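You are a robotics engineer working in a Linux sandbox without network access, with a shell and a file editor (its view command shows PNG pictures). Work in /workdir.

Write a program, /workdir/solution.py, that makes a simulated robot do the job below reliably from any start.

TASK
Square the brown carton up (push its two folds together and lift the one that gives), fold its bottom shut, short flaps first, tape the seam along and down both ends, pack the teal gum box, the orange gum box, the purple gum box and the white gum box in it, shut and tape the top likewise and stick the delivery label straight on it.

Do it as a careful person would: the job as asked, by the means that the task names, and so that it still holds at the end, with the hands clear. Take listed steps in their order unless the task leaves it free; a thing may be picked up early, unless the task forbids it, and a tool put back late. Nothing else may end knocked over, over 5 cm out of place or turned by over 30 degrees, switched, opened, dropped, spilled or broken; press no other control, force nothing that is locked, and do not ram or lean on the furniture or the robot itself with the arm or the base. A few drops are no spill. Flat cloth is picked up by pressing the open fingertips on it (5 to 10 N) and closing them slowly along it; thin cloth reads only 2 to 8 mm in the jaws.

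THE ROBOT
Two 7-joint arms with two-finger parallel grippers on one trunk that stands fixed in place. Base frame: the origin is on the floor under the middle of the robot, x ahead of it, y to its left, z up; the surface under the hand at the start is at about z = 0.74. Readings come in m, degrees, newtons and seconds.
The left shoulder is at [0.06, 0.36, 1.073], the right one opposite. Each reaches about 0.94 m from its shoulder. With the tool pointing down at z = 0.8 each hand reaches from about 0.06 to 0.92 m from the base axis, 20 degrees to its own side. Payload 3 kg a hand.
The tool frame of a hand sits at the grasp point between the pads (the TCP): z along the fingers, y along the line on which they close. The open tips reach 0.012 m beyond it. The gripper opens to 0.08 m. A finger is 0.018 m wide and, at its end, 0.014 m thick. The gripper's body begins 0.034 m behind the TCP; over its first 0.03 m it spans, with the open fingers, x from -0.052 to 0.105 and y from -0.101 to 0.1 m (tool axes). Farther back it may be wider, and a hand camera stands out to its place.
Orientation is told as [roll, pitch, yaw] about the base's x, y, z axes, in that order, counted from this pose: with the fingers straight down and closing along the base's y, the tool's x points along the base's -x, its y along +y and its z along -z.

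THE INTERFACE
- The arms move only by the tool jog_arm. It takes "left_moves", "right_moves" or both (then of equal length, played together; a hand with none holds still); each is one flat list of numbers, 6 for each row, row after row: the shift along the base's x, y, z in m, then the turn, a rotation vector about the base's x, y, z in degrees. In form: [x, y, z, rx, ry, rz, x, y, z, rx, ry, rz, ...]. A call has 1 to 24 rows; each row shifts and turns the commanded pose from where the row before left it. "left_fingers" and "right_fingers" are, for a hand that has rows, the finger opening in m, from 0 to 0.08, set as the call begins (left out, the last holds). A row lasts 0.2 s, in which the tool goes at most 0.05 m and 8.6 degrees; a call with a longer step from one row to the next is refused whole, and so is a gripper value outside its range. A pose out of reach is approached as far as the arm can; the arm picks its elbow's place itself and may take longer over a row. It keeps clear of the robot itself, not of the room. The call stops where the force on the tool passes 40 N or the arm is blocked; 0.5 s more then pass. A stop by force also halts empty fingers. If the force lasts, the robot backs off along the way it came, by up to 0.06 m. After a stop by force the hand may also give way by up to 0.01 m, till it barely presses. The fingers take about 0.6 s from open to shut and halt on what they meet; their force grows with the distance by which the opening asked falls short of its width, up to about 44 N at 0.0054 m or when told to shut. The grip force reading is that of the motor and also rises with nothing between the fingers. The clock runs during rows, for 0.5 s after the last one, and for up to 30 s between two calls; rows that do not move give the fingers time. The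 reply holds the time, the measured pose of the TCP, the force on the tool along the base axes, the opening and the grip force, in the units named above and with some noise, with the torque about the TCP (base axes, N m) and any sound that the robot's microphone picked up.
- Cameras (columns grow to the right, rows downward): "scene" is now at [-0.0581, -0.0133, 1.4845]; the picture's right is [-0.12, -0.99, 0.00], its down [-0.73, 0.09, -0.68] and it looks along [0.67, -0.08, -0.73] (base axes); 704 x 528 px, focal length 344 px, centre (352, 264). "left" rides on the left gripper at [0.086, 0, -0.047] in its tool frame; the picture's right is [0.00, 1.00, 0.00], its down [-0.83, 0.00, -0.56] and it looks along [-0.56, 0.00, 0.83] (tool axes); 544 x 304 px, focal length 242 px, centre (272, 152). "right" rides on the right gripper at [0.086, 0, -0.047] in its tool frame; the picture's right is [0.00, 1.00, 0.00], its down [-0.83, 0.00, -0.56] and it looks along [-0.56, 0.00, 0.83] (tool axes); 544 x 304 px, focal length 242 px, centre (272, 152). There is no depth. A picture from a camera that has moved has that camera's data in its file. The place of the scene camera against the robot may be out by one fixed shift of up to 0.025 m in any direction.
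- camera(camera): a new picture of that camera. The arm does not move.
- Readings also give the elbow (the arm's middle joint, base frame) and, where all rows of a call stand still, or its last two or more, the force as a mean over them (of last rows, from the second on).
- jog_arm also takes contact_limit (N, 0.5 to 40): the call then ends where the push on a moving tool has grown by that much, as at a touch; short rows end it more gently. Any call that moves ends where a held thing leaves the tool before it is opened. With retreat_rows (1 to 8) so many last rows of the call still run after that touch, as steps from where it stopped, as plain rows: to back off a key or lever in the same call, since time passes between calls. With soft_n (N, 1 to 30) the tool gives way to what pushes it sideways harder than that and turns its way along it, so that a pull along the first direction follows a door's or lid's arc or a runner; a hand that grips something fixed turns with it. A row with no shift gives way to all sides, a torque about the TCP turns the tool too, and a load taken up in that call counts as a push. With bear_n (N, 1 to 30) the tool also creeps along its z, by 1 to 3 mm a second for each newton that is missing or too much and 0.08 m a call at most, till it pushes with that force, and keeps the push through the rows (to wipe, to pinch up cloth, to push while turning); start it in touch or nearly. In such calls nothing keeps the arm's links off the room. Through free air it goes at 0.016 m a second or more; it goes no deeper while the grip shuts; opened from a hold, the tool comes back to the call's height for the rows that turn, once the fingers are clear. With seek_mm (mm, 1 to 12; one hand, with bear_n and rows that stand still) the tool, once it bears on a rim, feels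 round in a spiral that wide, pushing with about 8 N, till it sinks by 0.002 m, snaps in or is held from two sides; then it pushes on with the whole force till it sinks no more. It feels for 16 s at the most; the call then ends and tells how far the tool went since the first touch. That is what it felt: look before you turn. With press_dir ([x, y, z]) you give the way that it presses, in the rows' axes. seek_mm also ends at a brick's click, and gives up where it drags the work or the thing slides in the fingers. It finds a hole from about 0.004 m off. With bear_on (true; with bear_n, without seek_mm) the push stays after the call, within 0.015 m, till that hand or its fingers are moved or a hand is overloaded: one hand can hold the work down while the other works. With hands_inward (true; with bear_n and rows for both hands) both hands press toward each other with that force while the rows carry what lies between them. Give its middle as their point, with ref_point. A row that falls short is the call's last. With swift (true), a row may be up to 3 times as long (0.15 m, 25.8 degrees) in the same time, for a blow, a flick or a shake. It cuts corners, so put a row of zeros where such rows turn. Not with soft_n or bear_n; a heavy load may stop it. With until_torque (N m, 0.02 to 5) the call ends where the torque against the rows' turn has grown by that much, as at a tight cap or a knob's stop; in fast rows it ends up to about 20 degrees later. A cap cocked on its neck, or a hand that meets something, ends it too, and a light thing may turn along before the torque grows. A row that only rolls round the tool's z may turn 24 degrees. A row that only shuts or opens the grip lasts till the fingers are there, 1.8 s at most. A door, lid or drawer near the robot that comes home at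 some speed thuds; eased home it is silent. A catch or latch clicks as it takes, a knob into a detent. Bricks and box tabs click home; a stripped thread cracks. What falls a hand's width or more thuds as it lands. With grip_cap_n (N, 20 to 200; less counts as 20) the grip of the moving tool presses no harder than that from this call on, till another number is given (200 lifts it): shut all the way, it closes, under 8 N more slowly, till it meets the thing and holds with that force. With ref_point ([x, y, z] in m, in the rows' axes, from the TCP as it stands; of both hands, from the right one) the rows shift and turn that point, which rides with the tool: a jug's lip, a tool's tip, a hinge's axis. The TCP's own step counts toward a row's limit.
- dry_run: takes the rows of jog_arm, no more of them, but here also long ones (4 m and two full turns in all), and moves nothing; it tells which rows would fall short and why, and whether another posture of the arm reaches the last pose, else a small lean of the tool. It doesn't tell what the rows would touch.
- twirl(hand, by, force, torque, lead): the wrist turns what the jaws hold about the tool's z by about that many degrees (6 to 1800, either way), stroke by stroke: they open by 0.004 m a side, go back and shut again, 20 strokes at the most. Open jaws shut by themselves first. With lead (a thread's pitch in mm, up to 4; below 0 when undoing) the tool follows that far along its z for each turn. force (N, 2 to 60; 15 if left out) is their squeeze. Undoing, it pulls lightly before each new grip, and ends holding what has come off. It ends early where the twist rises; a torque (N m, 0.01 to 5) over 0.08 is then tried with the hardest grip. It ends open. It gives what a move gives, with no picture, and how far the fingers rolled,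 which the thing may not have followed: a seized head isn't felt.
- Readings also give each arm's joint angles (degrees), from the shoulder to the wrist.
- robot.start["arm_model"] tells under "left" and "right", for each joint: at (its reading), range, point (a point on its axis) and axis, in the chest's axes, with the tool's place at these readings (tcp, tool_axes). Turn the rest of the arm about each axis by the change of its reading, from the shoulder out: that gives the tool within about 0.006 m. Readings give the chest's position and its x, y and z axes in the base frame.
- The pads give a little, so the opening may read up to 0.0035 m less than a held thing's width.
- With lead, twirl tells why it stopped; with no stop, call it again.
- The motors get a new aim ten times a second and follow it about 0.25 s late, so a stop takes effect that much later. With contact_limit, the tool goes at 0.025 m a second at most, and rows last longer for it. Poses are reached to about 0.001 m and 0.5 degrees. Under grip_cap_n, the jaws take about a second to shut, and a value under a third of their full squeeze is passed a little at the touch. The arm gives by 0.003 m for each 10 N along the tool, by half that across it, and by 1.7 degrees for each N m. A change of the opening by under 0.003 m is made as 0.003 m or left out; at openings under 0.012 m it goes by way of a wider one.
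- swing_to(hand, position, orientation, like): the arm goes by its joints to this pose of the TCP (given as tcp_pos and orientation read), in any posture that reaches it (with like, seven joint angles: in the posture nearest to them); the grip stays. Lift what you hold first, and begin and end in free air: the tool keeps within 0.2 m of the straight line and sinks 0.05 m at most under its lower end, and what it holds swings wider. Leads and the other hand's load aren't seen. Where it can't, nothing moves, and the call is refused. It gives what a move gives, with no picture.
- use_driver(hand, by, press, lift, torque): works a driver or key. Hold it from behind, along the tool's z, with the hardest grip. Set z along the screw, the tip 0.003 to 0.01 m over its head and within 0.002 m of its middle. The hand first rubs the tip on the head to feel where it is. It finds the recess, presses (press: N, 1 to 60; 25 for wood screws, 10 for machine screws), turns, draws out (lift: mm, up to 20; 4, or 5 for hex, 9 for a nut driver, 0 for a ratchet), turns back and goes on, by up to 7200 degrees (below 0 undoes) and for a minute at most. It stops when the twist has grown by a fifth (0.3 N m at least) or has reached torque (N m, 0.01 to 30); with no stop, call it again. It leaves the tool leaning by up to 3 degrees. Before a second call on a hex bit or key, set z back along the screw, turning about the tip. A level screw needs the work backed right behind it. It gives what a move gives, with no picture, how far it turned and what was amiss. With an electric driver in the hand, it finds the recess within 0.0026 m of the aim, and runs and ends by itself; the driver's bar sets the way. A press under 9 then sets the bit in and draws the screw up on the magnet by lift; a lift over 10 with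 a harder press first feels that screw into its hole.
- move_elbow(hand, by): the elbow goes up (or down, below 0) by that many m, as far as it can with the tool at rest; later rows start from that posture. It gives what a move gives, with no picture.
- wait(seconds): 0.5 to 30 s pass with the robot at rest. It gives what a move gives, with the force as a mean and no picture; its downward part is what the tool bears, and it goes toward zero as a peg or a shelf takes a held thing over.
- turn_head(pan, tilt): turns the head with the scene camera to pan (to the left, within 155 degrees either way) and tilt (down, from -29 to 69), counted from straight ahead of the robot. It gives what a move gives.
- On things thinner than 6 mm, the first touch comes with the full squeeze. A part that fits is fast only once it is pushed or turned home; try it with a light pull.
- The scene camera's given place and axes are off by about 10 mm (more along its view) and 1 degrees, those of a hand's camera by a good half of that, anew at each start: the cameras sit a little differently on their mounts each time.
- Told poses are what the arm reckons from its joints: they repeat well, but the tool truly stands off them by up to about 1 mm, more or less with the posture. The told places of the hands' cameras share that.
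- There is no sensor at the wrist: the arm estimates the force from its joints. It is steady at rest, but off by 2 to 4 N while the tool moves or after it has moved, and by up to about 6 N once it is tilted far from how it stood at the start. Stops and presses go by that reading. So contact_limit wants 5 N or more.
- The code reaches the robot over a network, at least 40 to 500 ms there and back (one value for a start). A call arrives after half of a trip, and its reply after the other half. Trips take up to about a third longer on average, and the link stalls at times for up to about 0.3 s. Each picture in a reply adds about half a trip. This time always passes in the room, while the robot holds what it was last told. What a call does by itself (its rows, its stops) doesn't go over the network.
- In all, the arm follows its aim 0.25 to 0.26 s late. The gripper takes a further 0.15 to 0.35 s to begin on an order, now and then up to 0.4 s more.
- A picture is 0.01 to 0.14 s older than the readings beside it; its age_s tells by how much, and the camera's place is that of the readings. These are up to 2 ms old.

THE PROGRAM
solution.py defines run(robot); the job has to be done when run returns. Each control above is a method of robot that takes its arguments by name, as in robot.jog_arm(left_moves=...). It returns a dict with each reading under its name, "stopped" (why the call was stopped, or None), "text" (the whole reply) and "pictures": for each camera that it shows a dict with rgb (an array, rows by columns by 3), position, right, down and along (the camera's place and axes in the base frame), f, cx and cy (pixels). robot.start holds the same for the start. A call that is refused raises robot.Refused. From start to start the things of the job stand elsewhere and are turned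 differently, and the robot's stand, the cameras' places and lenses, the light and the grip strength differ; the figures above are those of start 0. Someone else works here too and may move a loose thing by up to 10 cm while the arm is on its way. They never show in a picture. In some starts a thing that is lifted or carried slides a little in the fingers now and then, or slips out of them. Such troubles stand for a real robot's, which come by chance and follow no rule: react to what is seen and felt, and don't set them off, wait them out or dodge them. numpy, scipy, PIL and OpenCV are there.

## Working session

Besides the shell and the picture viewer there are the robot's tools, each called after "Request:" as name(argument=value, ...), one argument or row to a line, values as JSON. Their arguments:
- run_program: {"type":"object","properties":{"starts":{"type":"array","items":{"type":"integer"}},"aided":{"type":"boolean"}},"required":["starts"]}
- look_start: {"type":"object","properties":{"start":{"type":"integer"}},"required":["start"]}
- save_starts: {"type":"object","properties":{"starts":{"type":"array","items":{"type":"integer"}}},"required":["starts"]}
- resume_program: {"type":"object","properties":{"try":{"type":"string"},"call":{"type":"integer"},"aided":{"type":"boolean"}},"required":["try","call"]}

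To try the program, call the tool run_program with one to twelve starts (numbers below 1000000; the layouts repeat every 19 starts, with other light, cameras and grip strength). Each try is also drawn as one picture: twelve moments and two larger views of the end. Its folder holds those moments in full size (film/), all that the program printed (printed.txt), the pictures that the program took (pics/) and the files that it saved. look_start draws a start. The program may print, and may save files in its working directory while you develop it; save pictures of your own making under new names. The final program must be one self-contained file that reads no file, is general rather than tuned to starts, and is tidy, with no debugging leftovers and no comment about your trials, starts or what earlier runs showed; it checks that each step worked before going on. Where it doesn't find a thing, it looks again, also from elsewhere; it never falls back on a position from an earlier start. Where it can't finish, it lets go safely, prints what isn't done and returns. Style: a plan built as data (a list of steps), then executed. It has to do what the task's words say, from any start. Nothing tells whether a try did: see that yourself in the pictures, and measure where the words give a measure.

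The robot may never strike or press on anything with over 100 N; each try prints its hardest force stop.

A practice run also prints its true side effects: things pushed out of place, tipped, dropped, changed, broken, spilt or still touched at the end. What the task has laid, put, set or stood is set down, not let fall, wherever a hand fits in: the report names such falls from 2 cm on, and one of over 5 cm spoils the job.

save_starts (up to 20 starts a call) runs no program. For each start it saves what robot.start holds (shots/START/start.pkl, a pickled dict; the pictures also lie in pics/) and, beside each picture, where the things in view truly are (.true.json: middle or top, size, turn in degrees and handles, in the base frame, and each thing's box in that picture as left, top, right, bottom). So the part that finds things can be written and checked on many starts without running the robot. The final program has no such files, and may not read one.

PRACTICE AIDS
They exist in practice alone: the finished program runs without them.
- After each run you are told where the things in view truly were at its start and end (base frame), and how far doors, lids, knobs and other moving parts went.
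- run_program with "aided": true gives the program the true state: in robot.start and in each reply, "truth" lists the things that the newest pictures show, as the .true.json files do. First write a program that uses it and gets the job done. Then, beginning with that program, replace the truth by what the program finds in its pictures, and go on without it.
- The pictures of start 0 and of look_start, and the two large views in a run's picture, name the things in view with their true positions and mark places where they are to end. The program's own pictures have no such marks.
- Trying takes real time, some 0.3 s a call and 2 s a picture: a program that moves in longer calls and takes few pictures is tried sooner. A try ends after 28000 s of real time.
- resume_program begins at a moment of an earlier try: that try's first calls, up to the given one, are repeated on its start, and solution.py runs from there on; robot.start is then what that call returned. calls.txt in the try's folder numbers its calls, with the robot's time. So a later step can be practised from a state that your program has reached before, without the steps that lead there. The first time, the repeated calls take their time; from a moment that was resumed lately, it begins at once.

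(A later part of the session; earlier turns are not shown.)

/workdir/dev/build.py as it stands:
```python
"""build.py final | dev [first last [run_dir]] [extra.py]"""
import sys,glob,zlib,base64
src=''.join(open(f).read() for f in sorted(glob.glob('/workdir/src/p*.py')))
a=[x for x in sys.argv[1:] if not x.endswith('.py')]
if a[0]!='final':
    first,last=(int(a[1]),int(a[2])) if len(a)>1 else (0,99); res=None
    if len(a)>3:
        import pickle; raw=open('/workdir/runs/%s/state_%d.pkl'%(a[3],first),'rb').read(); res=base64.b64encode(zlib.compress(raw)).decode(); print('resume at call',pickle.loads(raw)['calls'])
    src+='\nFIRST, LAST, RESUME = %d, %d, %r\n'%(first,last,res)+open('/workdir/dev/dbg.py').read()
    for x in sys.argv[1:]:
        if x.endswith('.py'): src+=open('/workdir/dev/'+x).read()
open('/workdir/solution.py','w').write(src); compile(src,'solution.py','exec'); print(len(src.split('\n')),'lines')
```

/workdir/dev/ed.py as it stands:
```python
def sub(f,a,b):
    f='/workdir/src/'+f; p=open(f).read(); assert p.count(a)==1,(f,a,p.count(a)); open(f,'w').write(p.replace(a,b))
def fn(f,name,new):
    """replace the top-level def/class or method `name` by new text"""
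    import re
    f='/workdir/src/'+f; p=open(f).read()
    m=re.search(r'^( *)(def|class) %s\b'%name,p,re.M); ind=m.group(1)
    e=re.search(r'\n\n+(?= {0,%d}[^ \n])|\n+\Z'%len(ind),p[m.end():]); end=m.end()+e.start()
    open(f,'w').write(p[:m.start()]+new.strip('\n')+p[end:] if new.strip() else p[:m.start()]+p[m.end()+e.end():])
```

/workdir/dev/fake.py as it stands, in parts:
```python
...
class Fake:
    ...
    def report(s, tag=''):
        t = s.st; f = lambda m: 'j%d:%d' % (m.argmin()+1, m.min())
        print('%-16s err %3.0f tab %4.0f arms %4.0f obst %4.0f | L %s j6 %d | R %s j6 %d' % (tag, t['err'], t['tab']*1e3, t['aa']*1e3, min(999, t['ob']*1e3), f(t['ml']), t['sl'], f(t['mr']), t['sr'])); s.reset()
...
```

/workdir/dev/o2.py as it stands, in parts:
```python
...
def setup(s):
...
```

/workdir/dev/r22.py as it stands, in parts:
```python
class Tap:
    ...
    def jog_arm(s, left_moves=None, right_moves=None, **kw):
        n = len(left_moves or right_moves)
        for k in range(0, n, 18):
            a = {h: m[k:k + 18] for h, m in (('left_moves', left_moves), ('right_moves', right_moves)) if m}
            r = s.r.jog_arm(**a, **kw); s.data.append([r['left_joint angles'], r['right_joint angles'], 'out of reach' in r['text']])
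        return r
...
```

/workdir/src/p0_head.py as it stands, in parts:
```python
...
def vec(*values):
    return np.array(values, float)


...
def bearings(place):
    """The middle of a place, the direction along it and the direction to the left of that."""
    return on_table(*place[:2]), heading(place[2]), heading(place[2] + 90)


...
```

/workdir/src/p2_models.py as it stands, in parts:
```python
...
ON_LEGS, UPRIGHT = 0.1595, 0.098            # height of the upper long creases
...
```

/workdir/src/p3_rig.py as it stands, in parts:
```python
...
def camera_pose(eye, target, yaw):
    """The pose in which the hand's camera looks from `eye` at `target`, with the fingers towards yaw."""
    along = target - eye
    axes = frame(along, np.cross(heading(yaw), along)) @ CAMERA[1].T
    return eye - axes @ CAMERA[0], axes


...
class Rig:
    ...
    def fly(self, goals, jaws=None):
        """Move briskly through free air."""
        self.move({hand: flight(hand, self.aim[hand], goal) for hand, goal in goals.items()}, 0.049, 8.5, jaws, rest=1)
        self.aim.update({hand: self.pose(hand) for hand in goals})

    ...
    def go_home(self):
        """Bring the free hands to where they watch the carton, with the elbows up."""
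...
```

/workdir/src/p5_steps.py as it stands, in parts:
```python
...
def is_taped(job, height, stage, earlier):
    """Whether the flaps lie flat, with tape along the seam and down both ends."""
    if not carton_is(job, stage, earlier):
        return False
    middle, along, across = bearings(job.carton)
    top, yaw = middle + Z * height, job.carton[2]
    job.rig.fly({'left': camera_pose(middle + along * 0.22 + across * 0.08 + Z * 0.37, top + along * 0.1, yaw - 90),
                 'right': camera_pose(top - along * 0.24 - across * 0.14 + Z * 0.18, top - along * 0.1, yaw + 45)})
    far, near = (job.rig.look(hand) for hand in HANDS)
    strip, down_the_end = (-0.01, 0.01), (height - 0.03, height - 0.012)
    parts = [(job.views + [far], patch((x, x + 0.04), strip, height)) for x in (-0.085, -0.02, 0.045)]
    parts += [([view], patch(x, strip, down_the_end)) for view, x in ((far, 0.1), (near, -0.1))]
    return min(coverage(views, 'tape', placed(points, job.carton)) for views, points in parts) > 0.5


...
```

```bash
cd /workdir/dev; ./L | tail -50; cat ../runs/042_start12/log.txt | tail -22; tail -12 ../runs/042_start12/trace.txt
```

```text
042_start3 16:23:19
0|0 == 0 find the things
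13|13    seek carton [653,-62,-75] err [ 0.1 -0.7  0.6] tilt 0  
13|13    seek tape gun [654,-402,5] err [ 0.5 -1.  -0.4] tilt 0  
13|13    seek label [763,192,10] err [-0.2 -0.7  0.1] tilt 0  
13|13    seek teal gum box [478,94,-56] err [ 0.9 -0.3  0.8] tilt 0  
13|13    seek orange gum box [573,170,-58] err [ 0.1 -0.6 -0.4] tilt 0  
13|13    seek purple gum box [685,134,65] err [ 0.6 -0.9  0.5] tilt 0  
13|13    seek white gum box [644,265,18] err [-0.6 -0.8  1.1] tilt 0  
13|13 == 1 set the gum boxes aside
71|141 == 2 draw the flat carton near
76|150    sight flat 0.48 [653.8,-63.6,-75.3] | C[0.653,-0.061,0.742] y-76.0 t0 bw=178
93|182    sight flat 0.42 [472.2,-1.2,-88.1] | C[0.473,0.0,0.742] y-89.0 t0 bw=178
93|182 == 3 square the carton up
93|182    sight square 0.12  flat 0.42 [472.2,-1.1,-88.1] | C[0.473,0.0,0.742] y-89.0 t0 bw=178
111|226    sight square 0.44 [473.1,-1.5,-88.6] flat 0.10  | C[0.473,-0.004,0.742] y-88.0 t0 bw=89 lw=91 rw=91
111|226 == 4 stand it bottom up
111|226    sight standing 0.10  square 0.44 [473.0,-1.4,-88.7] | C[0.473,-0.004,0.742] y-88.0 t0 bw=89 lw=91 rw=91
123|253    sight standing 0.56 [469.3,-0.6,-89.1] square 0.11  | C[0.405,0.0,0.851] y-89.0 t90 bw=91 lw=89 rw=89
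123|253 == 5 fold the short bottom flaps
123|253    sight short flaps in 0.42  standing 0.55 [469.4,-0.6,-89.1] | C[0.405,0.0,0.851] y-89.0 t90 bw=91 lw=89 rw=89
133|277    sight short flaps in 0.57 [468.7,-0.2,-89.6] standing 0.45  | C[0.405,0.001,0.851] y-90.0 t90 bw=91 lbf=90 lw=89 rbf=91 rw=89
133|277 == 6 turn it lengthwise
133|277    sight short flaps in 0.57 [468.8,-0.3,-89.5] | C[0.405,0.001,0.851] y-90.0 t90 bw=91 lbf=90 lw=89 rbf=91 rw=89
144|300    sight short flaps in 0.58 [526.0,-0.2,5.0] | C[0.523,0.065,0.851] y-175.0 t90 bw=93 lbf=90 lw=87 rbf=91 rw=87
144|300 == 7 fold the long bottom flaps
144|300    sight bottom shut 0.38  short flaps in 0.58 [526.1,-0.3,5.0] | C[0.523,0.065,0.851] y-175.0 t90 bw=93 lbf=90 lw=87 rbf=91 rw=87
153|324    sight bottom shut 0.60 [526.3,-0.1,4.8] short flaps in 0.29  | C[0.524,0.065,0.851] y-175.0 t90 bbf=48 bw=93 fbf=49 lbf=90 lw=87 rbf=90 rw=87
153|324 == 8 tape the bottom
153|324    sight bottom taped 0.52  bottom shut 0.60 [526.2,-0.0,4.8] | C[0.524,0.065,0.851] y-175.0 t90 bbf=48 bw=93 fbf=49 lbf=90 lw=87 rbf=90 rw=87
156|330    seek tape gun [655,-401,5] err [1.  0.5 0.2] tilt 0  
161|340    sight bottom shut 0.65 [525.3,0.7,4.8] | C[0.524,0.065,0.851] y-175.0 t90 bbf=48 bw=93 fbf=49 lbf=90 lw=87 rbf=90 rw=87
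208|439    sight bottom taped 0.53 [530.5,-3.8,7.2] bottom shut 0.41  | C[0.525,0.061,0.851] y-173.0 t90 bbf=90 bw=93 fbf=90 lbf=90 lw=87 rbf=90 rw=87
209|443   ! left hand out of reach,approached as far as the arm can: row 10 (row 10: the arm is stretched; short by 0.01 m and 2.0 degrees)
214|450    sight bottom taped 0.53 [529.9,-4.1,7.3] bottom shut 0.41  | C[0.525,0.061,0.851] y-173.0 t90 bbf=90 bw=93 fbf=90 lbf=90 lw=87 rbf=90 rw=87
215|454   ! left hand out of reach,approached as far as the arm can: row 10 (row 10: the arm is stretched; short by 0.009 m and 2.0 degrees)
219|459    sight bottom taped 0.52 [530.3,-3.7,6.9] bottom shut 0.41  | C[0.525,0.061,0.851] y-173.0 t90 bbf=90 bw=93 fbf=90 lbf=90 lw=87 rbf=90 rw=87
220|462   ! left hand out of reach,approached as far as the arm can: row 10 (row 10: the arm is stretched; short by 0.011 m and 2.0 degrees)
222|467 END cpu 21
222|467     teal gum box {'centre': [0.46,0.59,0.758],'yaw': 0.0,'tilt': 0,'foot_top_z': [0.74,0.776]}
222|467     orange gum box {'centre': [0.46,0.49,0.758],'yaw': 0.0,'tilt': 0,'foot_top_z': [0.74,0.776]}
222|467     purple gum box {'centre': [0.458,0.309,0.758],'yaw': -178.0,'tilt': 0,'foot_top_z': [0.74,0.776]}
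222|467     white gum box {'centre': [0.459,0.39,0.758],'yaw': 0.0,'tilt': 0,'foot_top_z': [0.74,0.776]}
222|467     delivery label {'centre': [0.763,0.193,0.815],'yaw': -80.0,'tilt': 0,'foot_top_z': [0.815,0.816]}
222|467     red tape gun {'centre': [0.619,-0.415,1.039],'yaw': 5.0,'tilt': 1,'foot_top_z': [1.009,1.07],'handles': [[0.528,-0.441,1.04]]}
222|467     label feeder {'centre': [0.805,0.201,0.777],'yaw': -80.0,'tilt': 0,'foot_top_z': [0.74,0.815]}
139|280    sight short flaps in 0.61 [528.6, 1.1, 4.8] | C[0.526, 0.066, 0.851] y-175.0 t90 bw=93 lbf=90 lw=87 rbf=90 rw=87
139|280 == 7 fold the long bottom flaps
139|280    sight bottom shut 0.36  short flaps in 0.61 [528.6, 1.2, 4.8] | C[0.526, 0.066, 0.851] y-175.0 t90 bw=93 lbf=90 lw=87 rbf=90 rw=87
148|304    sight bottom shut 0.61 [528.9, 0.7, 4.8] short flaps in 0.30  | C[0.527, 0.065, 0.851] y-175.0 t90 bbf=49 bw=93 fbf=49 lbf=90 lw=87 rbf=90 rw=87
148|304 == 8 tape the bottom
148|304    sight bottom taped 0.53  bottom shut 0.61 [529.0, 0.7, 4.8] | C[0.527, 0.065, 0.851] y-175.0 t90 bbf=49 bw=93 fbf=49 lbf=90 lw=87 rbf=90 rw=87
151|309    seek tape gun [696, -497, 25] err [ 0.6 -0.1  0.5] tilt 0  
156|319    sight bottom shut 0.69 [527.5, 1.1, 5.1] | C[0.527, 0.065, 0.851] y-175.0 t90 bbf=49 bw=93 fbf=49 lbf=90 lw=87 rbf=90 rw=87
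202|413    sight bottom taped 0.50 [534.2, -3.8, 8.6] bottom shut 0.37  | C[0.528, 0.061, 0.851] y-172.0 t90 bbf=90 bw=93 fbf=90 lbf=90 lw=87 rbf=90 rw=87
203|416   ! left hand out of reach, approached as far as the arm can: row 10 (row 10: the arm is stretched; short by 0.01 m and 2.0 degrees)
208|424    sight bottom taped 0.50 [534.3, -3.7, 8.6] bottom shut 0.37  | C[0.528, 0.061, 0.851] y-172.0 t90 bbf=90 bw=93 fbf=90 lbf=90 lw=87 rbf=90 rw=87
209|427   ! left hand out of reach, approached as far as the arm can: row 10 (row 10: the arm is stretched; short by 0.01 m and 2.0 degrees)
213|432    sight bottom taped 0.48 [534.8, -3.6, 8.4] bottom shut 0.36  | C[0.528, 0.061, 0.851] y-172.0 t90 bbf=90 bw=93 fbf=90 lbf=90 lw=87 rbf=90 rw=87
214|435   ! left hand out of reach, approached as far as the arm can: row 10 (row 10: the arm is stretched; short by 0.01 m and 2.0 degrees)
216|440 END cpu 25
216|440     teal gum box {'centre': [0.46, 0.489, 0.758], 'yaw': 180.0, 'tilt': 0, 'foot_top_z': [0.74, 0.776]}
216|440     orange gum box {'centre': [0.361, 0.256, 0.758], 'yaw': -179.0, 'tilt': 0, 'foot_top_z': [0.74, 0.776]}
216|440     purple gum box {'centre': [0.461, 0.59, 0.758], 'yaw': -180.0, 'tilt': 0, 'foot_top_z': [0.74, 0.776]}
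216|440     white gum box {'centre': [0.46, 0.39, 0.758], 'yaw': 180.0, 'tilt': 0, 'foot_top_z': [0.74, 0.776]}
216|440     delivery label {'centre': [0.799, 0.067, 0.815], 'yaw': -87.0, 'tilt': 0, 'foot_top_z': [0.815, 0.816]}
216|440     red tape gun {'centre': [0.666, -0.521, 1.038], 'yaw': 25.0, 'tilt': 1, 'foot_top_z': [1.007, 1.069], 'handles': [[0.589, -0.576, 1.04]]}
216|440     label feeder {'centre': [0.842, 0.069, 0.777], 'yaw': -87.0, 'tilt': 0, 'foot_top_z': [0.74, 0.815]}
199 410 jog | l [427, 143, 1118] F[0, 0, 0] T[0.0, -0.2, 0.1] w60.9 g0 j6=67 | r [633, -556, 1019] F[-1, -1, -1] T[0.2, -0.3, -0.0] w59.8 g0 j6=57
200 413 jog | l [427, 143, 1118] F[1, 0, 0] T[0.1, -0.3, 0.1] w60.9 g0 j6=67 | r [427, -141, 1119] F[0, -2, -2] T[0.4, -0.2, 0.1] w79.9 g0 j6=66
203 416 jog | l [660, 55, 1062] F[0, 0, 0] T[0.2, -0.3, 0.1] w60.9 g0 j6=121 | r [384, -109, 1065] F[-1, -1, 1] T[0.2, -0.4, 0.1] w79.9 g0 j6=46
204 419 jog | l [660, 55, 1062] F[0, 0, 0] T[0.2, -0.3, 0.1] w73.0 g0 j6=121 | r [384, -109, 1065] F[-1, -1, 1] T[0.2, -0.4, 0.1] w79.9 g0 j6=46
205 422 jog | l [426, 142, 1119] F[0, 0, 0] T[0.2, -0.0, -0.1] w80.1 g0 j6=67 | r [436, -148, 1129] F[0, -1, 2] T[0.0, -0.2, 0.1] w79.9 g0 j6=70
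206 424 jog | l [426, 142, 1118] F[0, 1, 0] T[0.1, -0.2, -0.1] w80.1 g0 j6=67 | r [426, -142, 1118] F[0, 0, 1] T[0.1, -0.3, 0.0] w79.9 g0 j6=66
209 427 jog | l [660, 55, 1062] F[0, 1, 0] T[0.1, -0.2, 0.1] w80.1 g0 j6=119 | r [382, -109, 1065] F[-2, 0, 0] T[0.0, -0.4, 0.1] w79.9 g0 j6=46
210 430 jog | l [426, 142, 1119] F[0, 0, 0] T[0.3, -0.2, 0.2] w80.1 g0 j6=67 | r [436, -148, 1130] F[-1, 0, -1] T[0.2, -0.3, 0.0] w79.9 g0 j6=70
211 432 jog | l [426, 142, 1119] F[-1, 1, 0] T[0.2, -0.1, 0.2] w80.1 g0 j6=67 | r [426, -141, 1118] F[0, 1, -1] T[0.2, -0.3, 0.1] w79.9 g0 j6=66
214 435 jog | l [660, 55, 1063] F[1, 2, 0] T[0.0, -0.1, 0.0] w80.1 g0 j6=121 | r [383, -109, 1064] F[-1, 0, 2] T[0.1, -0.2, -0.0] w79.9 g0 j6=46
215 438 jog | l [426, 142, 1118] F[0, 0, 1] T[0.1, -0.3, -0.0] w80.1 g0 j6=67 | r [436, -150, 1128] F[-2, -2, 0] T[0.3, -0.4, 0.1] w79.9 g0 j6=70
216 440 jog | l [427, 142, 1118] F[-1, 1, 1] T[0.1, -0.1, 0.0] w80.1 g0 j6=67 | r [427, -142, 1118] F[0, -1, 2] T[0.1, -0.1, 0.2] w79.9 g0 j6=66
```

```bash
cd /workdir/dev; cat fake.py | head -70; cat > q1.py <<'E'
from o2 import *
for off in (90,120,135,150,170):
  for ax,ac,z in ((.22,.08,.37),(.21,.06,.36)):
    F,J=setup(12); J.rig.go_home(); J.carton=vec(.535,0,8)
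    middle, along, across = bearings(J.carton); top=middle+Z*ON_LEGS
    p=camera_pose(middle + along * ax + across * ac + Z * z, top + along * 0.1, 8 - off)
    try: J.rig.fly({'left':p})
    except Trouble as e: print(e)
    print(off,p[0].round(3),p[1][:,2].round(2),np.round(J.rig.reading['left_joint angles']))
    F.report('x')
E
python3 q1.py
```

```text
import numpy as np, pickle
from kin import Arm
from scipy.spatial.transform import Rotation as Rot
from scipy.spatial.distance import cdist
R0 = np.diag([-1.0, 1.0, -1.0])
def boxpts(x, y, z, d=0.012):
    g = [np.linspace(a, b, max(2, int((b-a)/d)+1)) for a, b in (x, y, z)]
    P = np.stack(np.meshgrid(*g, indexing='ij'), -1).reshape(-1, 3)
    return P[(np.isclose(P, [x[0], y[0], z[0]]) | np.isclose(P, [x[1], y[1], z[1]])).any(1)]
th = np.linspace(0, 2*np.pi, 16, endpoint=False)
BODY = np.vstack([boxpts((-.02,.02),(-.1,.1),(-.1,-.034)), boxpts((-.052,-.03),(-.016,.016),(-.08,-.046)), boxpts((.075,.107),(-.016,.016),(-.083,-.05))] + [np.c_[.044*np.cos(th), .044*np.sin(th), 0*th - h] for h in (.11,.13,.15,.17)])
def capsule(P):
    return np.vstack([P[3] + (P[4]-P[3])*f for f in np.linspace(0, 1, 12)] + [P[4] + (P[6] + (P[6]-P[6])*0 - P[4])*0.0] )
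class Fake:
    class Refused(Exception): pass
    def __init__(s):
        s.a = {h: Arm(h) for h in ('left', 'right')}; s.cmd = {h: (a.tcp.copy(), a.R.copy()) for h, a in s.a.items()}; s.w = dict(left=.08, right=.08)
        s.start = s.reply(); s.obst = None; s.reset()
    def swing_to(s, hand, position, orientation, like):
        a = s.a[hand]; a.q = np.radians(like); s.cmd[hand] = (np.array(position), Rot.from_euler('xyz', orientation, degrees=True).as_matrix() @ R0); a.solve(*s.cmd[hand], 40, np.radians(like)); return s.reply()
    def wait(s, **k): return s.reply()
    def reset(s): s.st = dict(sl=999, sr=999, err=0, tab=9, aa=9, ob=9, ml=np.full(7, 999.), mr=np.full(7, 999.))
    def reply(s):
        r = dict(stopped=None, text='', time=0)
        for h, (p, R) in s.cmd.items():
            r[h+'_tcp_pos'] = p; r[h+'_orientation'] = Rot.from_matrix(R @ R0.T).as_euler('xyz', degrees=True); r[h+'_contact_force'] = np.zeros(3); r[h+'_opening'] = s.w[h]
            r[h+'_wrist_torque'] = np.zeros(3); r[h+'_joint angles'] = np.degrees(s.a[h].q); r[h+'_grasp_force'] = 0
        return r
    def check(s):
        pts = {}; sph = {}
        for h, a in s.a.items():
            p, R = s.cmd[h]; e = a.solve(p, R, 6); s.st['err'] = max(s.st['err'], e[0], e[1])
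            s.st['m'+h[0]] = np.minimum(s.st['m'+h[0]], np.degrees(np.minimum(a.q - a.lo, a.hi - a.q)))
            s.st['s'+h[0]] = min(s.st['s'+h[0]], np.degrees(a.q[5])); pts[h] = p + BODY @ R.T; P = a.P; top = p - R[:, 2]*0.207
            sph[h] = np.vstack([P[3] + (P[4]-P[3])*f for f in np.linspace(0, 1, 12)] + [top, top - R[:, 2]*0.03])
            s.st['tab'] = min(s.st['tab'], pts[h][:, 2].min() - .74, sph[h][:, 2].min() - .06 - .74)
            if s.obst: s.st['ob'] = min(s.st['ob'], s.obst(pts[h]).min(), s.obst(sph[h]).min() - .06)
        s.st['aa'] = min(s.st['aa'], cdist(pts['left'], pts['right']).min(), cdist(pts['left'], sph['right']).min()-.06, cdist(sph['left'], pts['right']).min()-.06, cdist(sph['left'], sph['right']).min()-.12)
    def jog_arm(s, left_moves=None, right_moves=None, left_fingers=None, right_fingers=None, **kw):
        mv = {h: np.reshape(m, (-1, 6)) for h, m in (('left', left_moves), ('right', right_moves)) if m is not None}
        for i in range(len(next(iter(mv.values())))):
            for h, m in mv.items():
                p, R = s.cmd[h]; s.cmd[h] = (p + m[i, :3], Rot.from_rotvec(m[i, 3:], degrees=True).as_matrix() @ R)
            if any(np.any(m[i]) for m in mv.values()): s.check()
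        return s.reply()
    def report(s, tag=''):
        t = s.st; f = lambda m: 'j%d:%d' % (m.argmin()+1, m.min())
        print('%-16s err %3.0f tab %4.0f arms %4.0f obst %4.0f | L %s j6 %d | R %s j6 %d' % (tag, t['err'], t['tab']*1e3, t['aa']*1e3, min(999, t['ob']*1e3), f(t['ml']), t['sl'], f(t['mr']), t['sr'])); s.reset()
def boxsdf(c, R, half):
    def f(P):
        q = np.abs((P - c) @ R) - half; return np.linalg.norm(np.maximum(q, 0), axis=1) + np.minimum(q.max(1), 0)
    return f
90 [0.718 0.036 1.05 ] [-0.51  0.21 -0.84] [ 24.  63.   8.  21.  -4. 124. -51.]
x                err  59 tab  284 arms  149 obst   93 | L j4:14 j6 64 | R j4:45 j6 51
90 [0.709 0.019 1.036] [-0.5   0.27 -0.83] [ 26.  64.   7.  22.  -6. 123. -50.]
x                err  59 tab  270 arms  130 obst   85 | L j4:15 j6 64 | R j4:45 j6 51
120 [0.697 0.039 1.06 ] [-0.24  0.17 -0.95] [ 24.  59.  12.  27. -12. 112. -83.]
x                err   1 tab  301 arms  159 obst  115 | L j4:20 j6 62 | R j4:45 j6 51
120 [0.688 0.022 1.045] [-0.24  0.23 -0.94] [ 26.  58.  12.  31. -14. 110. -82.]
x                err   4 tab  301 arms  136 obst  234 | L j4:25 j6 62 | R j4:45 j6 51
135 [0.685 0.045 1.063] [-0.1   0.09 -0.99] [ 17.  35.  15.  69. -10.  85. -95.]
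x                err   0 tab  301 arms  159 obst  265 | L j4:51 j6 61 | R j4:45 j6 51
135 [0.677 0.028 1.048] [-0.1   0.15 -0.98] [ 19.  38.  16.  67. -14.  87. -93.]
x                err   0 tab  301 arms  136 obst  252 | L j4:51 j6 61 | R j4:45 j6 51
150 [0.675 0.055 1.063] [ 0.03 -0.04 -1.  ] [  15.   24.   14.   87.   -5.   67. -113.]
x                err   0 tab  301 arms  166 obst  273 | L j4:50 j6 60 | R j4:45 j6 51
150 [0.668 0.037 1.05 ] [ 0.02  0.04 -1.  ] [  16.   27.   15.   86.  -10.   69. -108.]
x                err   0 tab  301 arms  144 obst  263 | L j4:50 j6 60 | R j4:45 j6 51
170 [0.667 0.071 1.06 ] [ 0.13 -0.24 -0.96] [  13.   16.   12.  103.    8.   49. -142.]
x                err   0 tab  301 arms  152 obst  246 | L j4:49 j6 48 | R j4:45 j6 51
170 [0.659 0.053 1.048] [ 0.13 -0.16 -0.98] [  14.   18.   14.  102.    1.   50. -136.]
x                err   0 tab  301 arms  130 obst  240 | L j4:49 j6 49 | R j4:45 j6 51/workdir/dev/kin.py:23: RuntimeWarning: divide by zero encountered in scalar divide
  dq = Ji @ e + (np.eye(7) - Ji @ J) @ g*(k < it-3); dq *= min(1, 0.15/np.abs(dq).max())
```

```bash
cd /workdir/dev; python3 - <<'E'
from ed import *
sub('p5_steps.py',"top + along * 0.1, yaw - 90),","top + along * 0.1, yaw - 150),")
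E
python3 build.py dev 8 99 042_start3
```

```text
resume at call 153
1492 lines
```

Request:
resume_program(
  try="042_start3",
  call=153,
  aided=true,
)

```text
start 3: the program ran to its end; ended at 995 s after 329 calls; force stops 0; side effects: none; picture: runs/043_start3/film.png
truly, at the start (base frame, m): brown carton middle [0.653, -0.061, 0.742], turned -76.0 degrees; teal gum box middle [0.477, 0.094, 0.758], turned 33.0 degrees; brown carton inside top [0.612, -0.071, 0.806], turned -76.0 degrees; orange gum box middle [0.573, 0.171, 0.758], turned 32.0 degrees; purple gum box middle [0.684, 0.135, 0.758], turned -26.0 degrees; white gum box middle [0.645, 0.266, 0.758], turned 107.0 degrees; delivery label middle [0.763, 0.193, 0.815], turned -80.0 degrees; brown carton front bottom flap middle [0.576, -0.081, 0.742], turned to 0.0 degrees (shut 90.0, open 0.0); brown carton left bottom flap middle [0.571, -0.048, 0.748], turned to 0.0 degrees (shut 90.0, open 0.0); brown carton back bottom flap middle [0.607, -0.202, 0.75], turned to 0.0 degrees (shut 90.0, open 0.0); brown carton left wall middle [0.645, -0.029, 0.748], turned to 2.0 degrees (shut 90.0, open 0.0); brown carton back wall middle [0.684, -0.182, 0.75], turned to 178.0 degrees (shut 90.0, open 0.0); brown carton left top flap middle [0.719, -0.01, 0.748], turned to 0.0 degrees (shut 90.0, open 0.0); brown carton front top flap middle [0.731, -0.041, 0.742], turned to 0.0 degrees (shut 90.0, open 0.0); brown carton back top flap middle [0.762, -0.162, 0.75], turned to 0.0 degrees (shut 90.0, open 0.0); white lead middle [0.591, 0.38, 0.743]
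truly, at the end (base frame, m): brown carton middle [0.51, -0.033, 0.79], turned 5.0 degrees; delivery label middle [0.52, -0.063, 0.84], turned -84.0 degrees; brown carton left top flap middle [0.454, -0.101, 0.834], turned to 89.8 degrees (shut 90.0, open 0.0); brown carton back top flap middle [0.525, -0.129, 0.838], turned to 90.0 degrees (shut 90.0, open 0.0); brown carton front top flap middle [0.513, -0.065, 0.838], turned to 90.2 degrees (shut 90.0, open 0.0); brown carton left wall middle [0.422, -0.106, 0.79], turned to 86.9 degrees (shut 90.0, open 0.0); brown carton back wall middle [0.528, -0.161, 0.79], turned to 93.1 degrees (shut 90.0, open 0.0); brown carton right wall middle [0.615, -0.089, 0.79], turned to 86.9 degrees (shut 90.0, open 0.0)
truly, parts that move: brown carton front bottom flap turns from 90 (shut) to 0 (open) degrees: 0 at the start, -1.2 to 90.4 on the way, 90 at the end; brown carton left bottom flap turns from 90 (shut) to 0 (open) degrees: 0 at the start, 0 to 149.7 on the way, 89.6 at the end; brown carton back bottom flap turns from 90 (shut) to 0 (open) degrees: 0 at the start, 0 to 90.4 on the way, 90 at the end; brown carton left wall turns from 90 (shut) to 0 (open) degrees: 2 at the start, 2 to 135 on the way, 86.9 at the end; brown carton back wall turns from 90 (shut) to 0 (open) degrees: 178 at the start, 45 to 178 on the way, 93.1 at the end; brown carton left top flap turns from 90 (shut) to 0 (open) degrees: 0 at the start, 0 to 97 on the way, 89.8 at the end; brown carton front top flap turns from 90 (shut) to 0 (open) degrees: 0 at the start, -97.1 to 90.4 on the way, 90.2 at the end; brown carton back top flap turns from 90 (shut) to 0 (open) degrees: 0 at the start, -97.1 to 90.4 on the way, 90 at the end
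The carton is packed, taped and labelled.
```

```bash
cd /workdir/dev; ./L | tail -60
```

```text
043_start3 16:40:21
153|0 == 8 tape the bottom
155|0    sight bottom taped 0.52  bottom shut 0.61 [526.4,0.1,4.8] | C[0.524,0.065,0.851] y-175.0 t90 bbf=48 bw=93 fbf=49 lbf=90 lw=87 rbf=90 rw=87
158|330    seek tape gun [655,-401,5] err [1.2 0.2 0.2] tilt 0  
163|340    sight bottom shut 0.65 [525.2,0.9,4.9] | C[0.524,0.065,0.851] y-175.0 t90 bbf=48 bw=93 fbf=49 lbf=90 lw=87 rbf=90 rw=87
211|440    sight bottom taped 0.53 [531.3,-4.4,7.9] bottom shut 0.41  | C[0.525,0.06,0.851] y-172.0 t90 bbf=90 bw=93 fbf=90 lbf=90 lw=87 rbf=90 rw=87
214|446 == 9 tip it on end
217|450    sight on end 0.24  bottom taped 0.53 [531.3,-4.3,7.8] | C[0.525,0.06,0.851] y-172.0 t90 bbf=90 bw=93 fbf=90 lbf=90 lw=87 rbf=90 rw=87
229|476    sight on end 0.56 [528.5,-5.0,3.9] bottom taped 0.36  | C[0.524,0.063,0.839] y-86.0 t93 bbf=90 bw=93 fbf=90 lbf=90 lw=87 rbf=90 rw=87
229|476 == 10 tip it on its bottom
229|476    sight open 0.24  on end 0.56 [528.5,-5.0,3.9] | C[0.524,0.063,0.839] y-86.0 t93 bbf=90 bw=93 fbf=90 lbf=90 lw=87 rbf=90 rw=87
242|502    sight open 0.60 [529.5,-0.5,3.8] on end 0.25  | C[0.521,0.064,0.79] y4.0 t90 bbf=90 bw=93 fbf=90 lbf=90 lw=87 rbf=90 rw=87
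242|502 == 11 spread the long top flaps
242|502    sight spread 0.32  open 0.60 [529.5,-0.5,3.8] | C[0.521,0.064,0.79] y4.0 t90 bbf=90 bw=93 fbf=90 lbf=90 lw=87 rbf=90 rw=87
252|527    sight spread 0.64 [529.0,-0.8,3.7] open 0.34  | C[0.521,0.064,0.79] y4.0 t90 bbf=90 btf=-56 bw=93 fbf=90 ftf=-56 lbf=90 lw=87 rbf=90 rw=87
252|527 == 12 pack the teal gum box
252|527    sight spread 0.64 [529.1,-0.8,3.6] | C[0.521,0.064,0.79] y4.0 t90 bbf=90 btf=-56 bw=93 fbf=90 ftf=-56 lbf=90 lw=87 rbf=90 rw=87
262|551   stop: stopped in row 7 (left hand): the force on the tool changed by as much as was asked; the c
266|558 == 13 pack the orange gum box
269|562    sight spread 0.64 [529.0,-0.8,3.7] | C[0.521,0.064,0.79] y4.0 t90 bbf=90 btf=-56 bw=93 fbf=90 ftf=-56 lbf=90 lw=87 rbf=90 rw=87
284|596 == 14 pack the purple gum box
288|602    sight spread 0.64 [529.1,-0.7,3.7] | C[0.521,0.064,0.79] y4.0 t90 bbf=90 btf=-56 bw=93 fbf=90 ftf=-56 lbf=90 lw=87 rbf=90 rw=87
302|629 == 15 pack the white gum box
305|633    sight spread 0.59 [528.7,-0.6,3.7] | C[0.521,0.064,0.79] y4.0 t90 bbf=90 btf=-56 bw=93 fbf=90 ftf=-56 lbf=90 lw=87 rbf=90 rw=87
320|665 == 16 fold the short top flaps
324|670    sight top short flaps in 0.41  spread 0.57 [528.9,-0.8,3.8] | C[0.521,0.064,0.79] y4.0 t90 bbf=90 btf=-56 bw=93 fbf=90 ftf=-56 lbf=90 lw=87 rbf=90 rw=87
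334|695    sight top short flaps in 0.55 [529.1,-0.8,4.1] spread 0.35  | C[0.521,0.064,0.79] y4.0 t90 bbf=90 btf=-56 bw=93 fbf=90 ftf=-56 lbf=90 ltf=57 lw=87 rbf=90 rtf=56 rw=87
334|695 == 17 fold the long top flaps
334|695    sight top shut 0.39  top short flaps in 0.55 [529.1,-0.8,4.1] | C[0.521,0.064,0.79] y4.0 t90 bbf=90 btf=-56 bw=93 fbf=90 ftf=-56 lbf=90 ltf=57 lw=87 rbf=90 rtf=56 rw=87
351|742    sight top shut 0.43 [524.1,-0.8,4.7] top short flaps in 0.19  | C[0.517,0.063,0.79] y4.0 t90 bbf=90 btf=48 bw=93 fbf=90 ftf=48 lbf=90 ltf=88 lw=87 rbf=90 rtf=88 rw=87
351|742 == 18 tape the top
351|742    sight sealed 0.46 [523.0,-0.9,3.9] top shut 0.43  | C[0.517,0.063,0.79] y4.0 t90 bbf=90 btf=48 bw=93 fbf=90 ftf=48 lbf=90 ltf=88 lw=87 rbf=90 rtf=88 rw=87
358|758    seek tape gun [655,-404,5] err [ 1.3 -0.7 -0.3] tilt 0  
363|768    sight sealed 0.52 [523.4,-0.6,4.5] | C[0.517,0.063,0.79] y4.0 t90 bbf=90 btf=48 bw=93 fbf=90 ftf=48 lbf=90 ltf=88 lw=87 rbf=90 rtf=88 rw=87
409|865    sight sealed 0.45 [526.2,-1.6,4.1] top shut 0.22  | C[0.517,0.063,0.79] y4.0 t90 bbf=90 btf=90 bw=93 fbf=90 ftf=90 lbf=90 ltf=90 lw=87 rbf=90 rtf=90 rw=87
412|871 == 19 make way to the label
416|877    sight sealed 0.45 [526.3,-1.7,4.2] | C[0.517,0.063,0.79] y4.0 t90 bbf=90 btf=90 bw=93 fbf=90 ftf=90 lbf=90 ltf=90 lw=87 rbf=90 rtf=90 rw=87
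431|903    sight sealed 0.50 [520.5,-97.6,5.8] | C[0.511,-0.033,0.79] y5.0 t90 bbf=90 btf=90 bw=93 fbf=90 ftf=90 lbf=90 ltf=90 lw=87 rbf=90 rtf=90 rw=87
431|903 == 20 stick the label on
431|903    sight sealed 0.50 [520.5,-97.6,5.7] | C[0.511,-0.033,0.79] y5.0 t90 bbf=90 btf=90 bw=93 fbf=90 ftf=90 lbf=90 ltf=90 lw=87 rbf=90 rtf=90 rw=87
433|907    seek label [762,192,10] err [-0.6 -0.9  0.4] tilt 0  
482|994    sight sealed 0.51 [520.0,-98.1,5.9] | C[0.51,-0.033,0.79] y5.0 t90 bbf=90 btf=90 bw=93 fbf=90 ftf=90 lbf=90 ltf=90 lw=87 rbf=90 rtf=90 rw=87
482|994 END cpu 8
482|994     teal gum box {'centre': [0.56,-0.095,0.765],'yaw': 95.0,'tilt': 0,'foot_top_z': [0.747,0.783]}
482|994     orange gum box {'centre': [0.482,-0.102,0.765],'yaw': -85.0,'tilt': 0,'foot_top_z': [0.747,0.783]}
482|994     purple gum box {'centre': [0.559,-0.093,0.801],'yaw': -85.0,'tilt': 0,'foot_top_z': [0.783,0.819]}
482|994     white gum box {'centre': [0.482,-0.101,0.801],'yaw': -85.0,'tilt': 0,'foot_top_z': [0.783,0.819]}
482|994     delivery label {'centre': [0.52,-0.063,0.84],'yaw': -84.0,'tilt': 0,'foot_top_z': [0.84,0.84]}
482|994     red tape gun {'centre': [0.619,-0.418,1.038],'yaw': 4.0,'tilt': 1,'foot_top_z': [1.008,1.069],'handles': [[0.527,-0.443,1.039]]}
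482|994     label feeder {'centre': [0.805,0.201,0.777],'yaw': -80.0,'tilt': 0,'foot_top_z': [0.74,0.815]}
```

View /workdir/runs/043_start3/film.png

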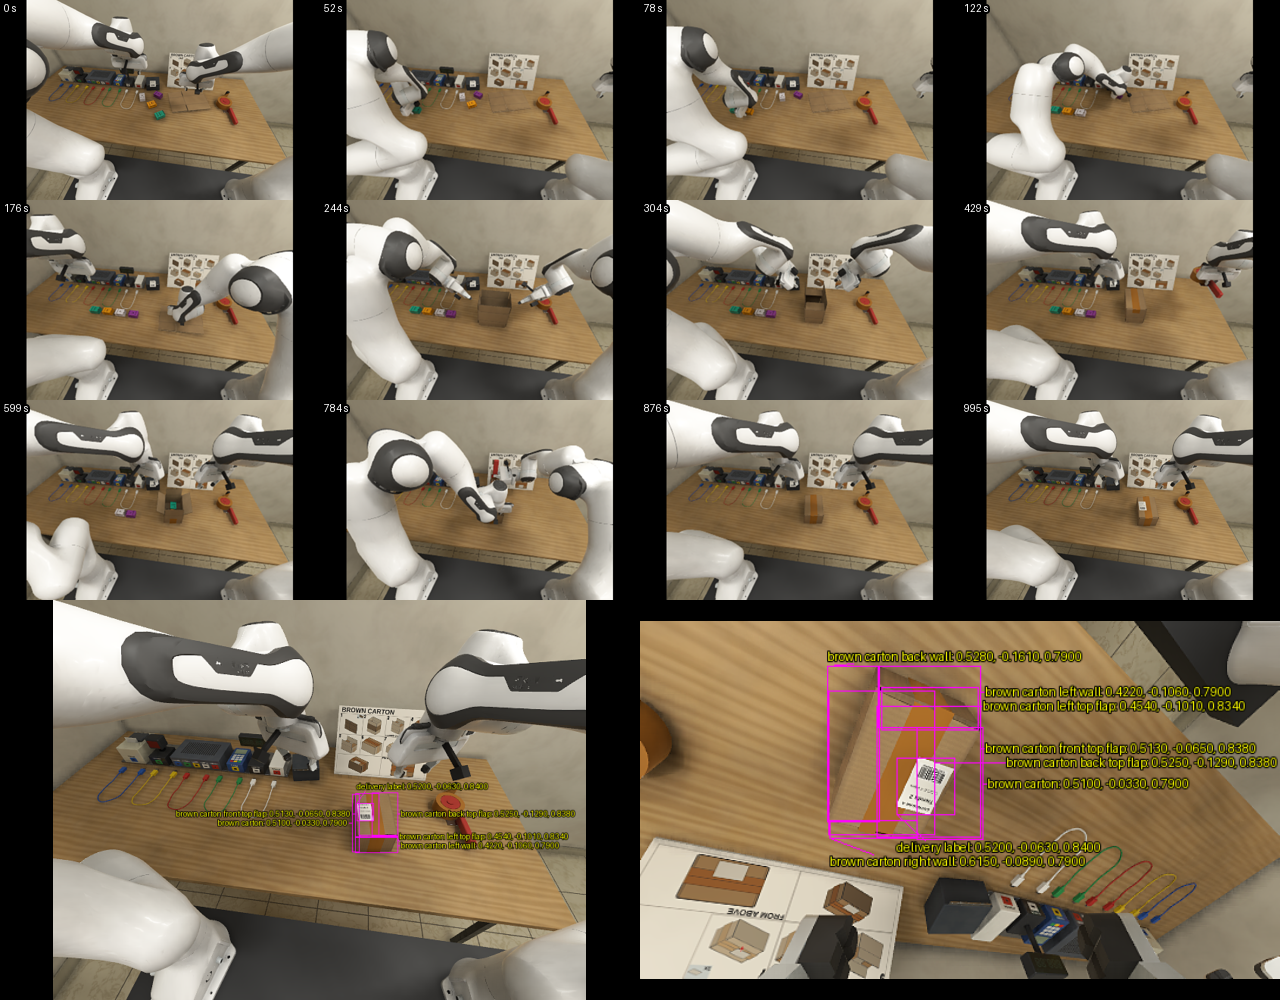

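```bash
cd /workdir/runs/043_start3; ls; ls film; awk '$1>=431' trace.txt | sed -E 's/\| r .*//' 
```

```text
calls.txt
film
film.png
log.txt
pics
printed.txt
solution.py
state_10.pkl
state_11.pkl
state_12.pkl
state_13.pkl
state_14.pkl
state_15.pkl
state_16.pkl
state_17.pkl
state_18.pkl
state_19.pkl
state_20.pkl
state_8.pkl
state_9.pkl
trace.txt
views.pkl
00_0s.png
01_52s.png
02_78s.png
03_122s.png
04_176s.png
05_244s.png
06_304s.png
07_429s.png
08_599s.png
09_784s.png
10_876s.png
11_995s.png
432 907 jog | l [658, 174, 981] F[0, 0, -2] T[-0.0, 0.0, -0.1] w79.9 g0 j6=39 
434 910 jog | l [428, 142, 1118] F[0, 3, 0] T[-0.2, 0.1, -0.1] w79.9 g0 j6=66 
435 913 swi | l [621, 80, 1020] F[2, 0, 0] T[0.1, 0.0, -0.0] w79.9 g0 j6=46 
436 915 jog | l [662, 173, 962] F[2, 0, -1] T[0.1, 0.0, 0.0] w20.1 g0 j6=40 
437 918 jog | l [682, 178, 822] F[2, 1, -1] T[-0.0, 0.1, -0.2] w20.1 g0 j6=50 
438 920 jog | l [722, 185, 822] F[2, 1, -1] T[0.1, 0.1, -0.2] w20.1 g0 j6=47 
439 923 jog | l [727, 184, 834] F[-3, -1, 6] T[0.0, -0.1, -0.2] w0.3 g39 j6=46 
440 928 jog | l [640, 170, 875] F[2, 0, -1] T[0.1, 0.1, -0.1] w0.3 g39 j6=49 
441 929 jog | l [640, 170, 994] F[2, 1, 0] T[0.1, 0.3, -0.2] w0.3 g38 j6=35 
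442 931 jog | l [498, -67, 975] F[2, 1, -1] T[0.2, 0.1, -0.1] w0.3 g39 j6=63 
443 933 jog | l [498, -66, 905] F[1, 1, 0] T[-0.0, 0.0, -0.2] w0.3 g39 j6=66 
444 936 jog | l [490, -67, 867] F[-1, 4, 9] T[0.2, 0.1, 0.1] w0.3 g39 j6=57 
445 939 jog | l [489, -67, 865] F[1, 1, 0] T[-0.1, 0.3, -0.0] w13.2 g0 j6=57 
446 940 jog | l [480, -68, 882] F[1, 1, -1] T[0.0, 0.1, -0.2] w13.2 g0 j6=57 
447 942 jog | l [463, -70, 956] F[1, 0, -1] T[-0.0, 0.1, -0.2] w13.2 g0 j6=58 
448 946 jog | l [528, -64, 913] F[0, 0, -1] T[-0.0, -0.0, 0.1] w18.2 g0 j6=60 
449 947 jog | l [527, -64, 872] F[0, 0, 0] T[-0.1, 0.1, 0.0] w18.2 g0 j6=57 
450 949 jog | l [528, -64, 860] F[1, 1, 0] T[-0.1, 0.1, 0.0] w18.2 g0 j6=56 
451 950 jog | l [528, -63, 856] F[1, 0, 0] T[0.0, 0.1, -0.0] w18.2 g0 j6=56 
452 951 jog | l [528, -63, 853] F[2, 1, 1] T[0.0, 0.1, 0.0] w18.5 g0 j6=56 
453 953 jog | l [528, -64, 853] F[0, 2, 7] T[0.1, 0.1, 0.0] w18.5 g0 j6=56 
454 954 jog | l [528, -64, 852] F[0, 3, 9] T[0.1, 0.1, 0.0] w18.5 g2 j6=56 
455 955 jog | l [527, -63, 871] F[-1, 2, -1] T[-0.1, -0.1, -0.0] w18.2 g0 j6=57 
456 956 jog | l [547, -62, 872] F[-2, 1, -1] T[-0.0, -0.1, -0.1] w18.2 g0 j6=59 
457 958 jog | l [548, -61, 860] F[1, 1, 0] T[-0.0, 0.2, -0.1] w18.2 g0 j6=58 
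458 959 jog | l [548, -61, 857] F[0, 0, 0] T[0.1, -0.0, -0.1] w18.2 g0 j6=57 
459 961 jog | l [548, -61, 853] F[0, -1, 0] T[0.2, -0.1, -0.2] w18.5 g0 j6=57 
460 962 jog | l [548, -61, 852] F[-1, 1, 6] T[0.3, 0.0, -0.2] w18.5 g1 j6=57 
461 963 jog | l [548, -61, 852] F[-2, 2, 8] T[0.3, 0.0, -0.2] w18.8 g1 j6=57 
462 964 jog | l [548, -61, 852] F[-2, 2, 11] T[0.3, 0.0, -0.2] w18.8 g1 j6=57 
463 966 jog | l [547, -61, 872] F[-1, 0, -2] T[0.0, -0.0, -0.1] w18.2 g0 j6=58 
464 968 jog | l [508, -66, 872] F[0, 1, 0] T[-0.1, 0.2, -0.1] w18.2 g0 j6=56 
465 969 jog | l [508, -66, 860] F[0, 0, -2] T[0.2, -0.0, 0.1] w18.2 g0 j6=55 
466 970 jog | l [508, -65, 856] F[0, 0, -2] T[0.1, 0.1, 0.0] w18.2 g0 j6=55 
467 972 jog | l [508, -65, 853] F[-1, 0, -1] T[0.0, 0.2, 0.0] w18.2 g0 j6=55 
468 973 jog | l [508, -65, 853] F[-2, 2, 5] T[0.2, 0.0, 0.0] w18.5 g1 j6=55 
469 974 jog | l [508, -66, 853] F[-3, 2, 8] T[0.2, 0.1, 0.0] w18.8 g1 j6=55 
470 976 jog | l [508, -66, 872] F[-1, 2, 0] T[-0.1, -0.1, 0.0] w18.2 g0 j6=56 
471 977 jog | l [488, -67, 872] F[0, 0, 0] T[0.1, -0.0, -0.0] w18.2 g0 j6=55 
472 978 jog | l [488, -67, 860] F[-1, 1, 0] T[-0.1, -0.1, -0.0] w18.2 g0 j6=54 
473 980 jog | l [488, -67, 856] F[-1, 1, 0] T[-0.1, -0.2, -0.0] w18.2 g0 j6=54 
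474 981 jog | l [488, -67, 853] F[-1, 2, 1] T[-0.1, -0.0, -0.1] w18.5 g0 j6=53 
475 982 jog | l [488, -67, 852] F[-2, 4, 7] T[-0.1, -0.0, -0.1] w18.5 g1 j6=53 
476 984 jog | l [488, -67, 852] F[-2, 5, 10] T[-0.0, -0.0, -0.1] w18.8 g2 j6=54 
477 985 jog | l [488, -67, 872] F[-1, 1, -2] T[0.1, -0.1, -0.2] w18.2 g0 j6=55 
478 986 jog | l [488, -67, 1022] F[0, 1, -2] T[0.0, 0.0, -0.0] w18.2 g0 j6=69 
479 990 jog | l [427, 143, 1118] F[0, 1, 0] T[-0.1, -0.0, 0.0] w79.5 g0 j6=81 
480 994 swi | l [427, 142, 1119] F[0, 1, -1] T[-0.2, 0.0, -0.0] w79.5 g0 j6=66 
```

```bash
cd /workdir/runs; head -22 042_start12/log.txt | cut -c1-170; grep -h "tf=" 036*/log.txt 037*/log.txt | tail -4 | cut -c1-250; tail -3 043_start3/calls.txt | cut -c1-200
```

```text
0|0 == 0 find the things
13|12    seek carton [503, -189, -103] err [ 1.  -1.3  0.3] tilt 0  
13|12    seek tape gun [696, -497, 24] err [ 1.  -0.5  0.3] tilt 0  
13|12    seek label [799, 66, 2] err [ 0.1 -0.9 -0.7] tilt 0  
13|12    seek teal gum box [552, 180, -58] err [ 0.7 -0.9  0.5] tilt 0  
13|12    seek orange gum box [712, -144, 88] err [ 0.3 -0.9 -0.6] tilt 0  
13|12    seek purple gum box [425, 114, -54] err [ 0.5  0.1 -0.1] tilt 0  
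13|12    seek white gum box [624, 56, 15] err [-0.4 -1.2 -0.6] tilt 0  
13|12 == 1 set the gum boxes aside
69|134 == 2 draw the flat carton near
73|139    sight flat 0.44 [502.5, -189.9, -102.8] | C[0.502, -0.188, 0.742] y-103.0 t0 bw=178
88|166    sight flat 0.40 [470.4, -2.4, -89.7] | C[0.471, -0.001, 0.742] y-91.0 t0 bw=178
88|166 == 3 square the carton up
88|166    sight square 0.15  flat 0.40 [470.4, -2.4, -89.7] | C[0.471, -0.001, 0.742] y-91.0 t0 bw=178
106|209    sight square 0.50 [471.8, -3.5, -89.7] flat 0.12  | C[0.471, -0.006, 0.742] y-90.0 t0 bw=89 lw=91 rw=91
106|209 == 4 stand it bottom up
106|209    sight standing 0.08  square 0.50 [471.8, -3.7, -89.7] | C[0.471, -0.006, 0.742] y-90.0 t0 bw=89 lw=91 rw=91
118|234    sight standing 0.57 [470.4, -0.6, -89.3] square 0.10  | C[0.407, 0.0, 0.851] y-90.0 t90 bw=91 lw=89 rw=89
118|234 == 5 fold the short bottom flaps
118|234    sight short flaps in 0.42  standing 0.57 [470.3, -0.6, -89.4] | C[0.407, 0.0, 0.851] y-90.0 t90 bw=91 lw=89 rw=89
128|258    sight short flaps in 0.55 [470.5, -0.8, -89.9] standing 0.42  | C[0.407, 0.001, 0.851] y-90.0 t90 bw=91 lbf=90 lw=89 rbf=90 rw=89
128|258 == 6 turn it lengthwise
   T top C[0.52, 0.064, 0.79] yaw 5.0 tilt 90 btf=90.2 bw=93.1 ftf=90.3 ltf=90.0 lw=86.9 rtf=90.0 rw=86.9
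   T near C[0.52, 0.064, 0.79] yaw 5.0 tilt 90 btf=90.2 bw=93.1 ftf=90.3 ltf=90.0 lw=86.9
   T far C[0.52, 0.064, 0.79] yaw 5.0 tilt 90 btf=90.2 bw=93.1 cl[0.925, -0.25, 0.873] yaw -90.0 tilt 0 ftf=90.3 ltf=90.0 lw=86.9 rtf=90.0 rw=86.9
   T label C[0.52, 0.064, 0.79] yaw 5.0 tilt 90 btf=90.2 cl[0.925, -0.25, 0.873] yaw -90.0 tilt 0 ftf=90.3 ltf=90.0 lw=86.9
480 994.4 s swing_to
481 994.6 s camera
482 994.8 s camera
```

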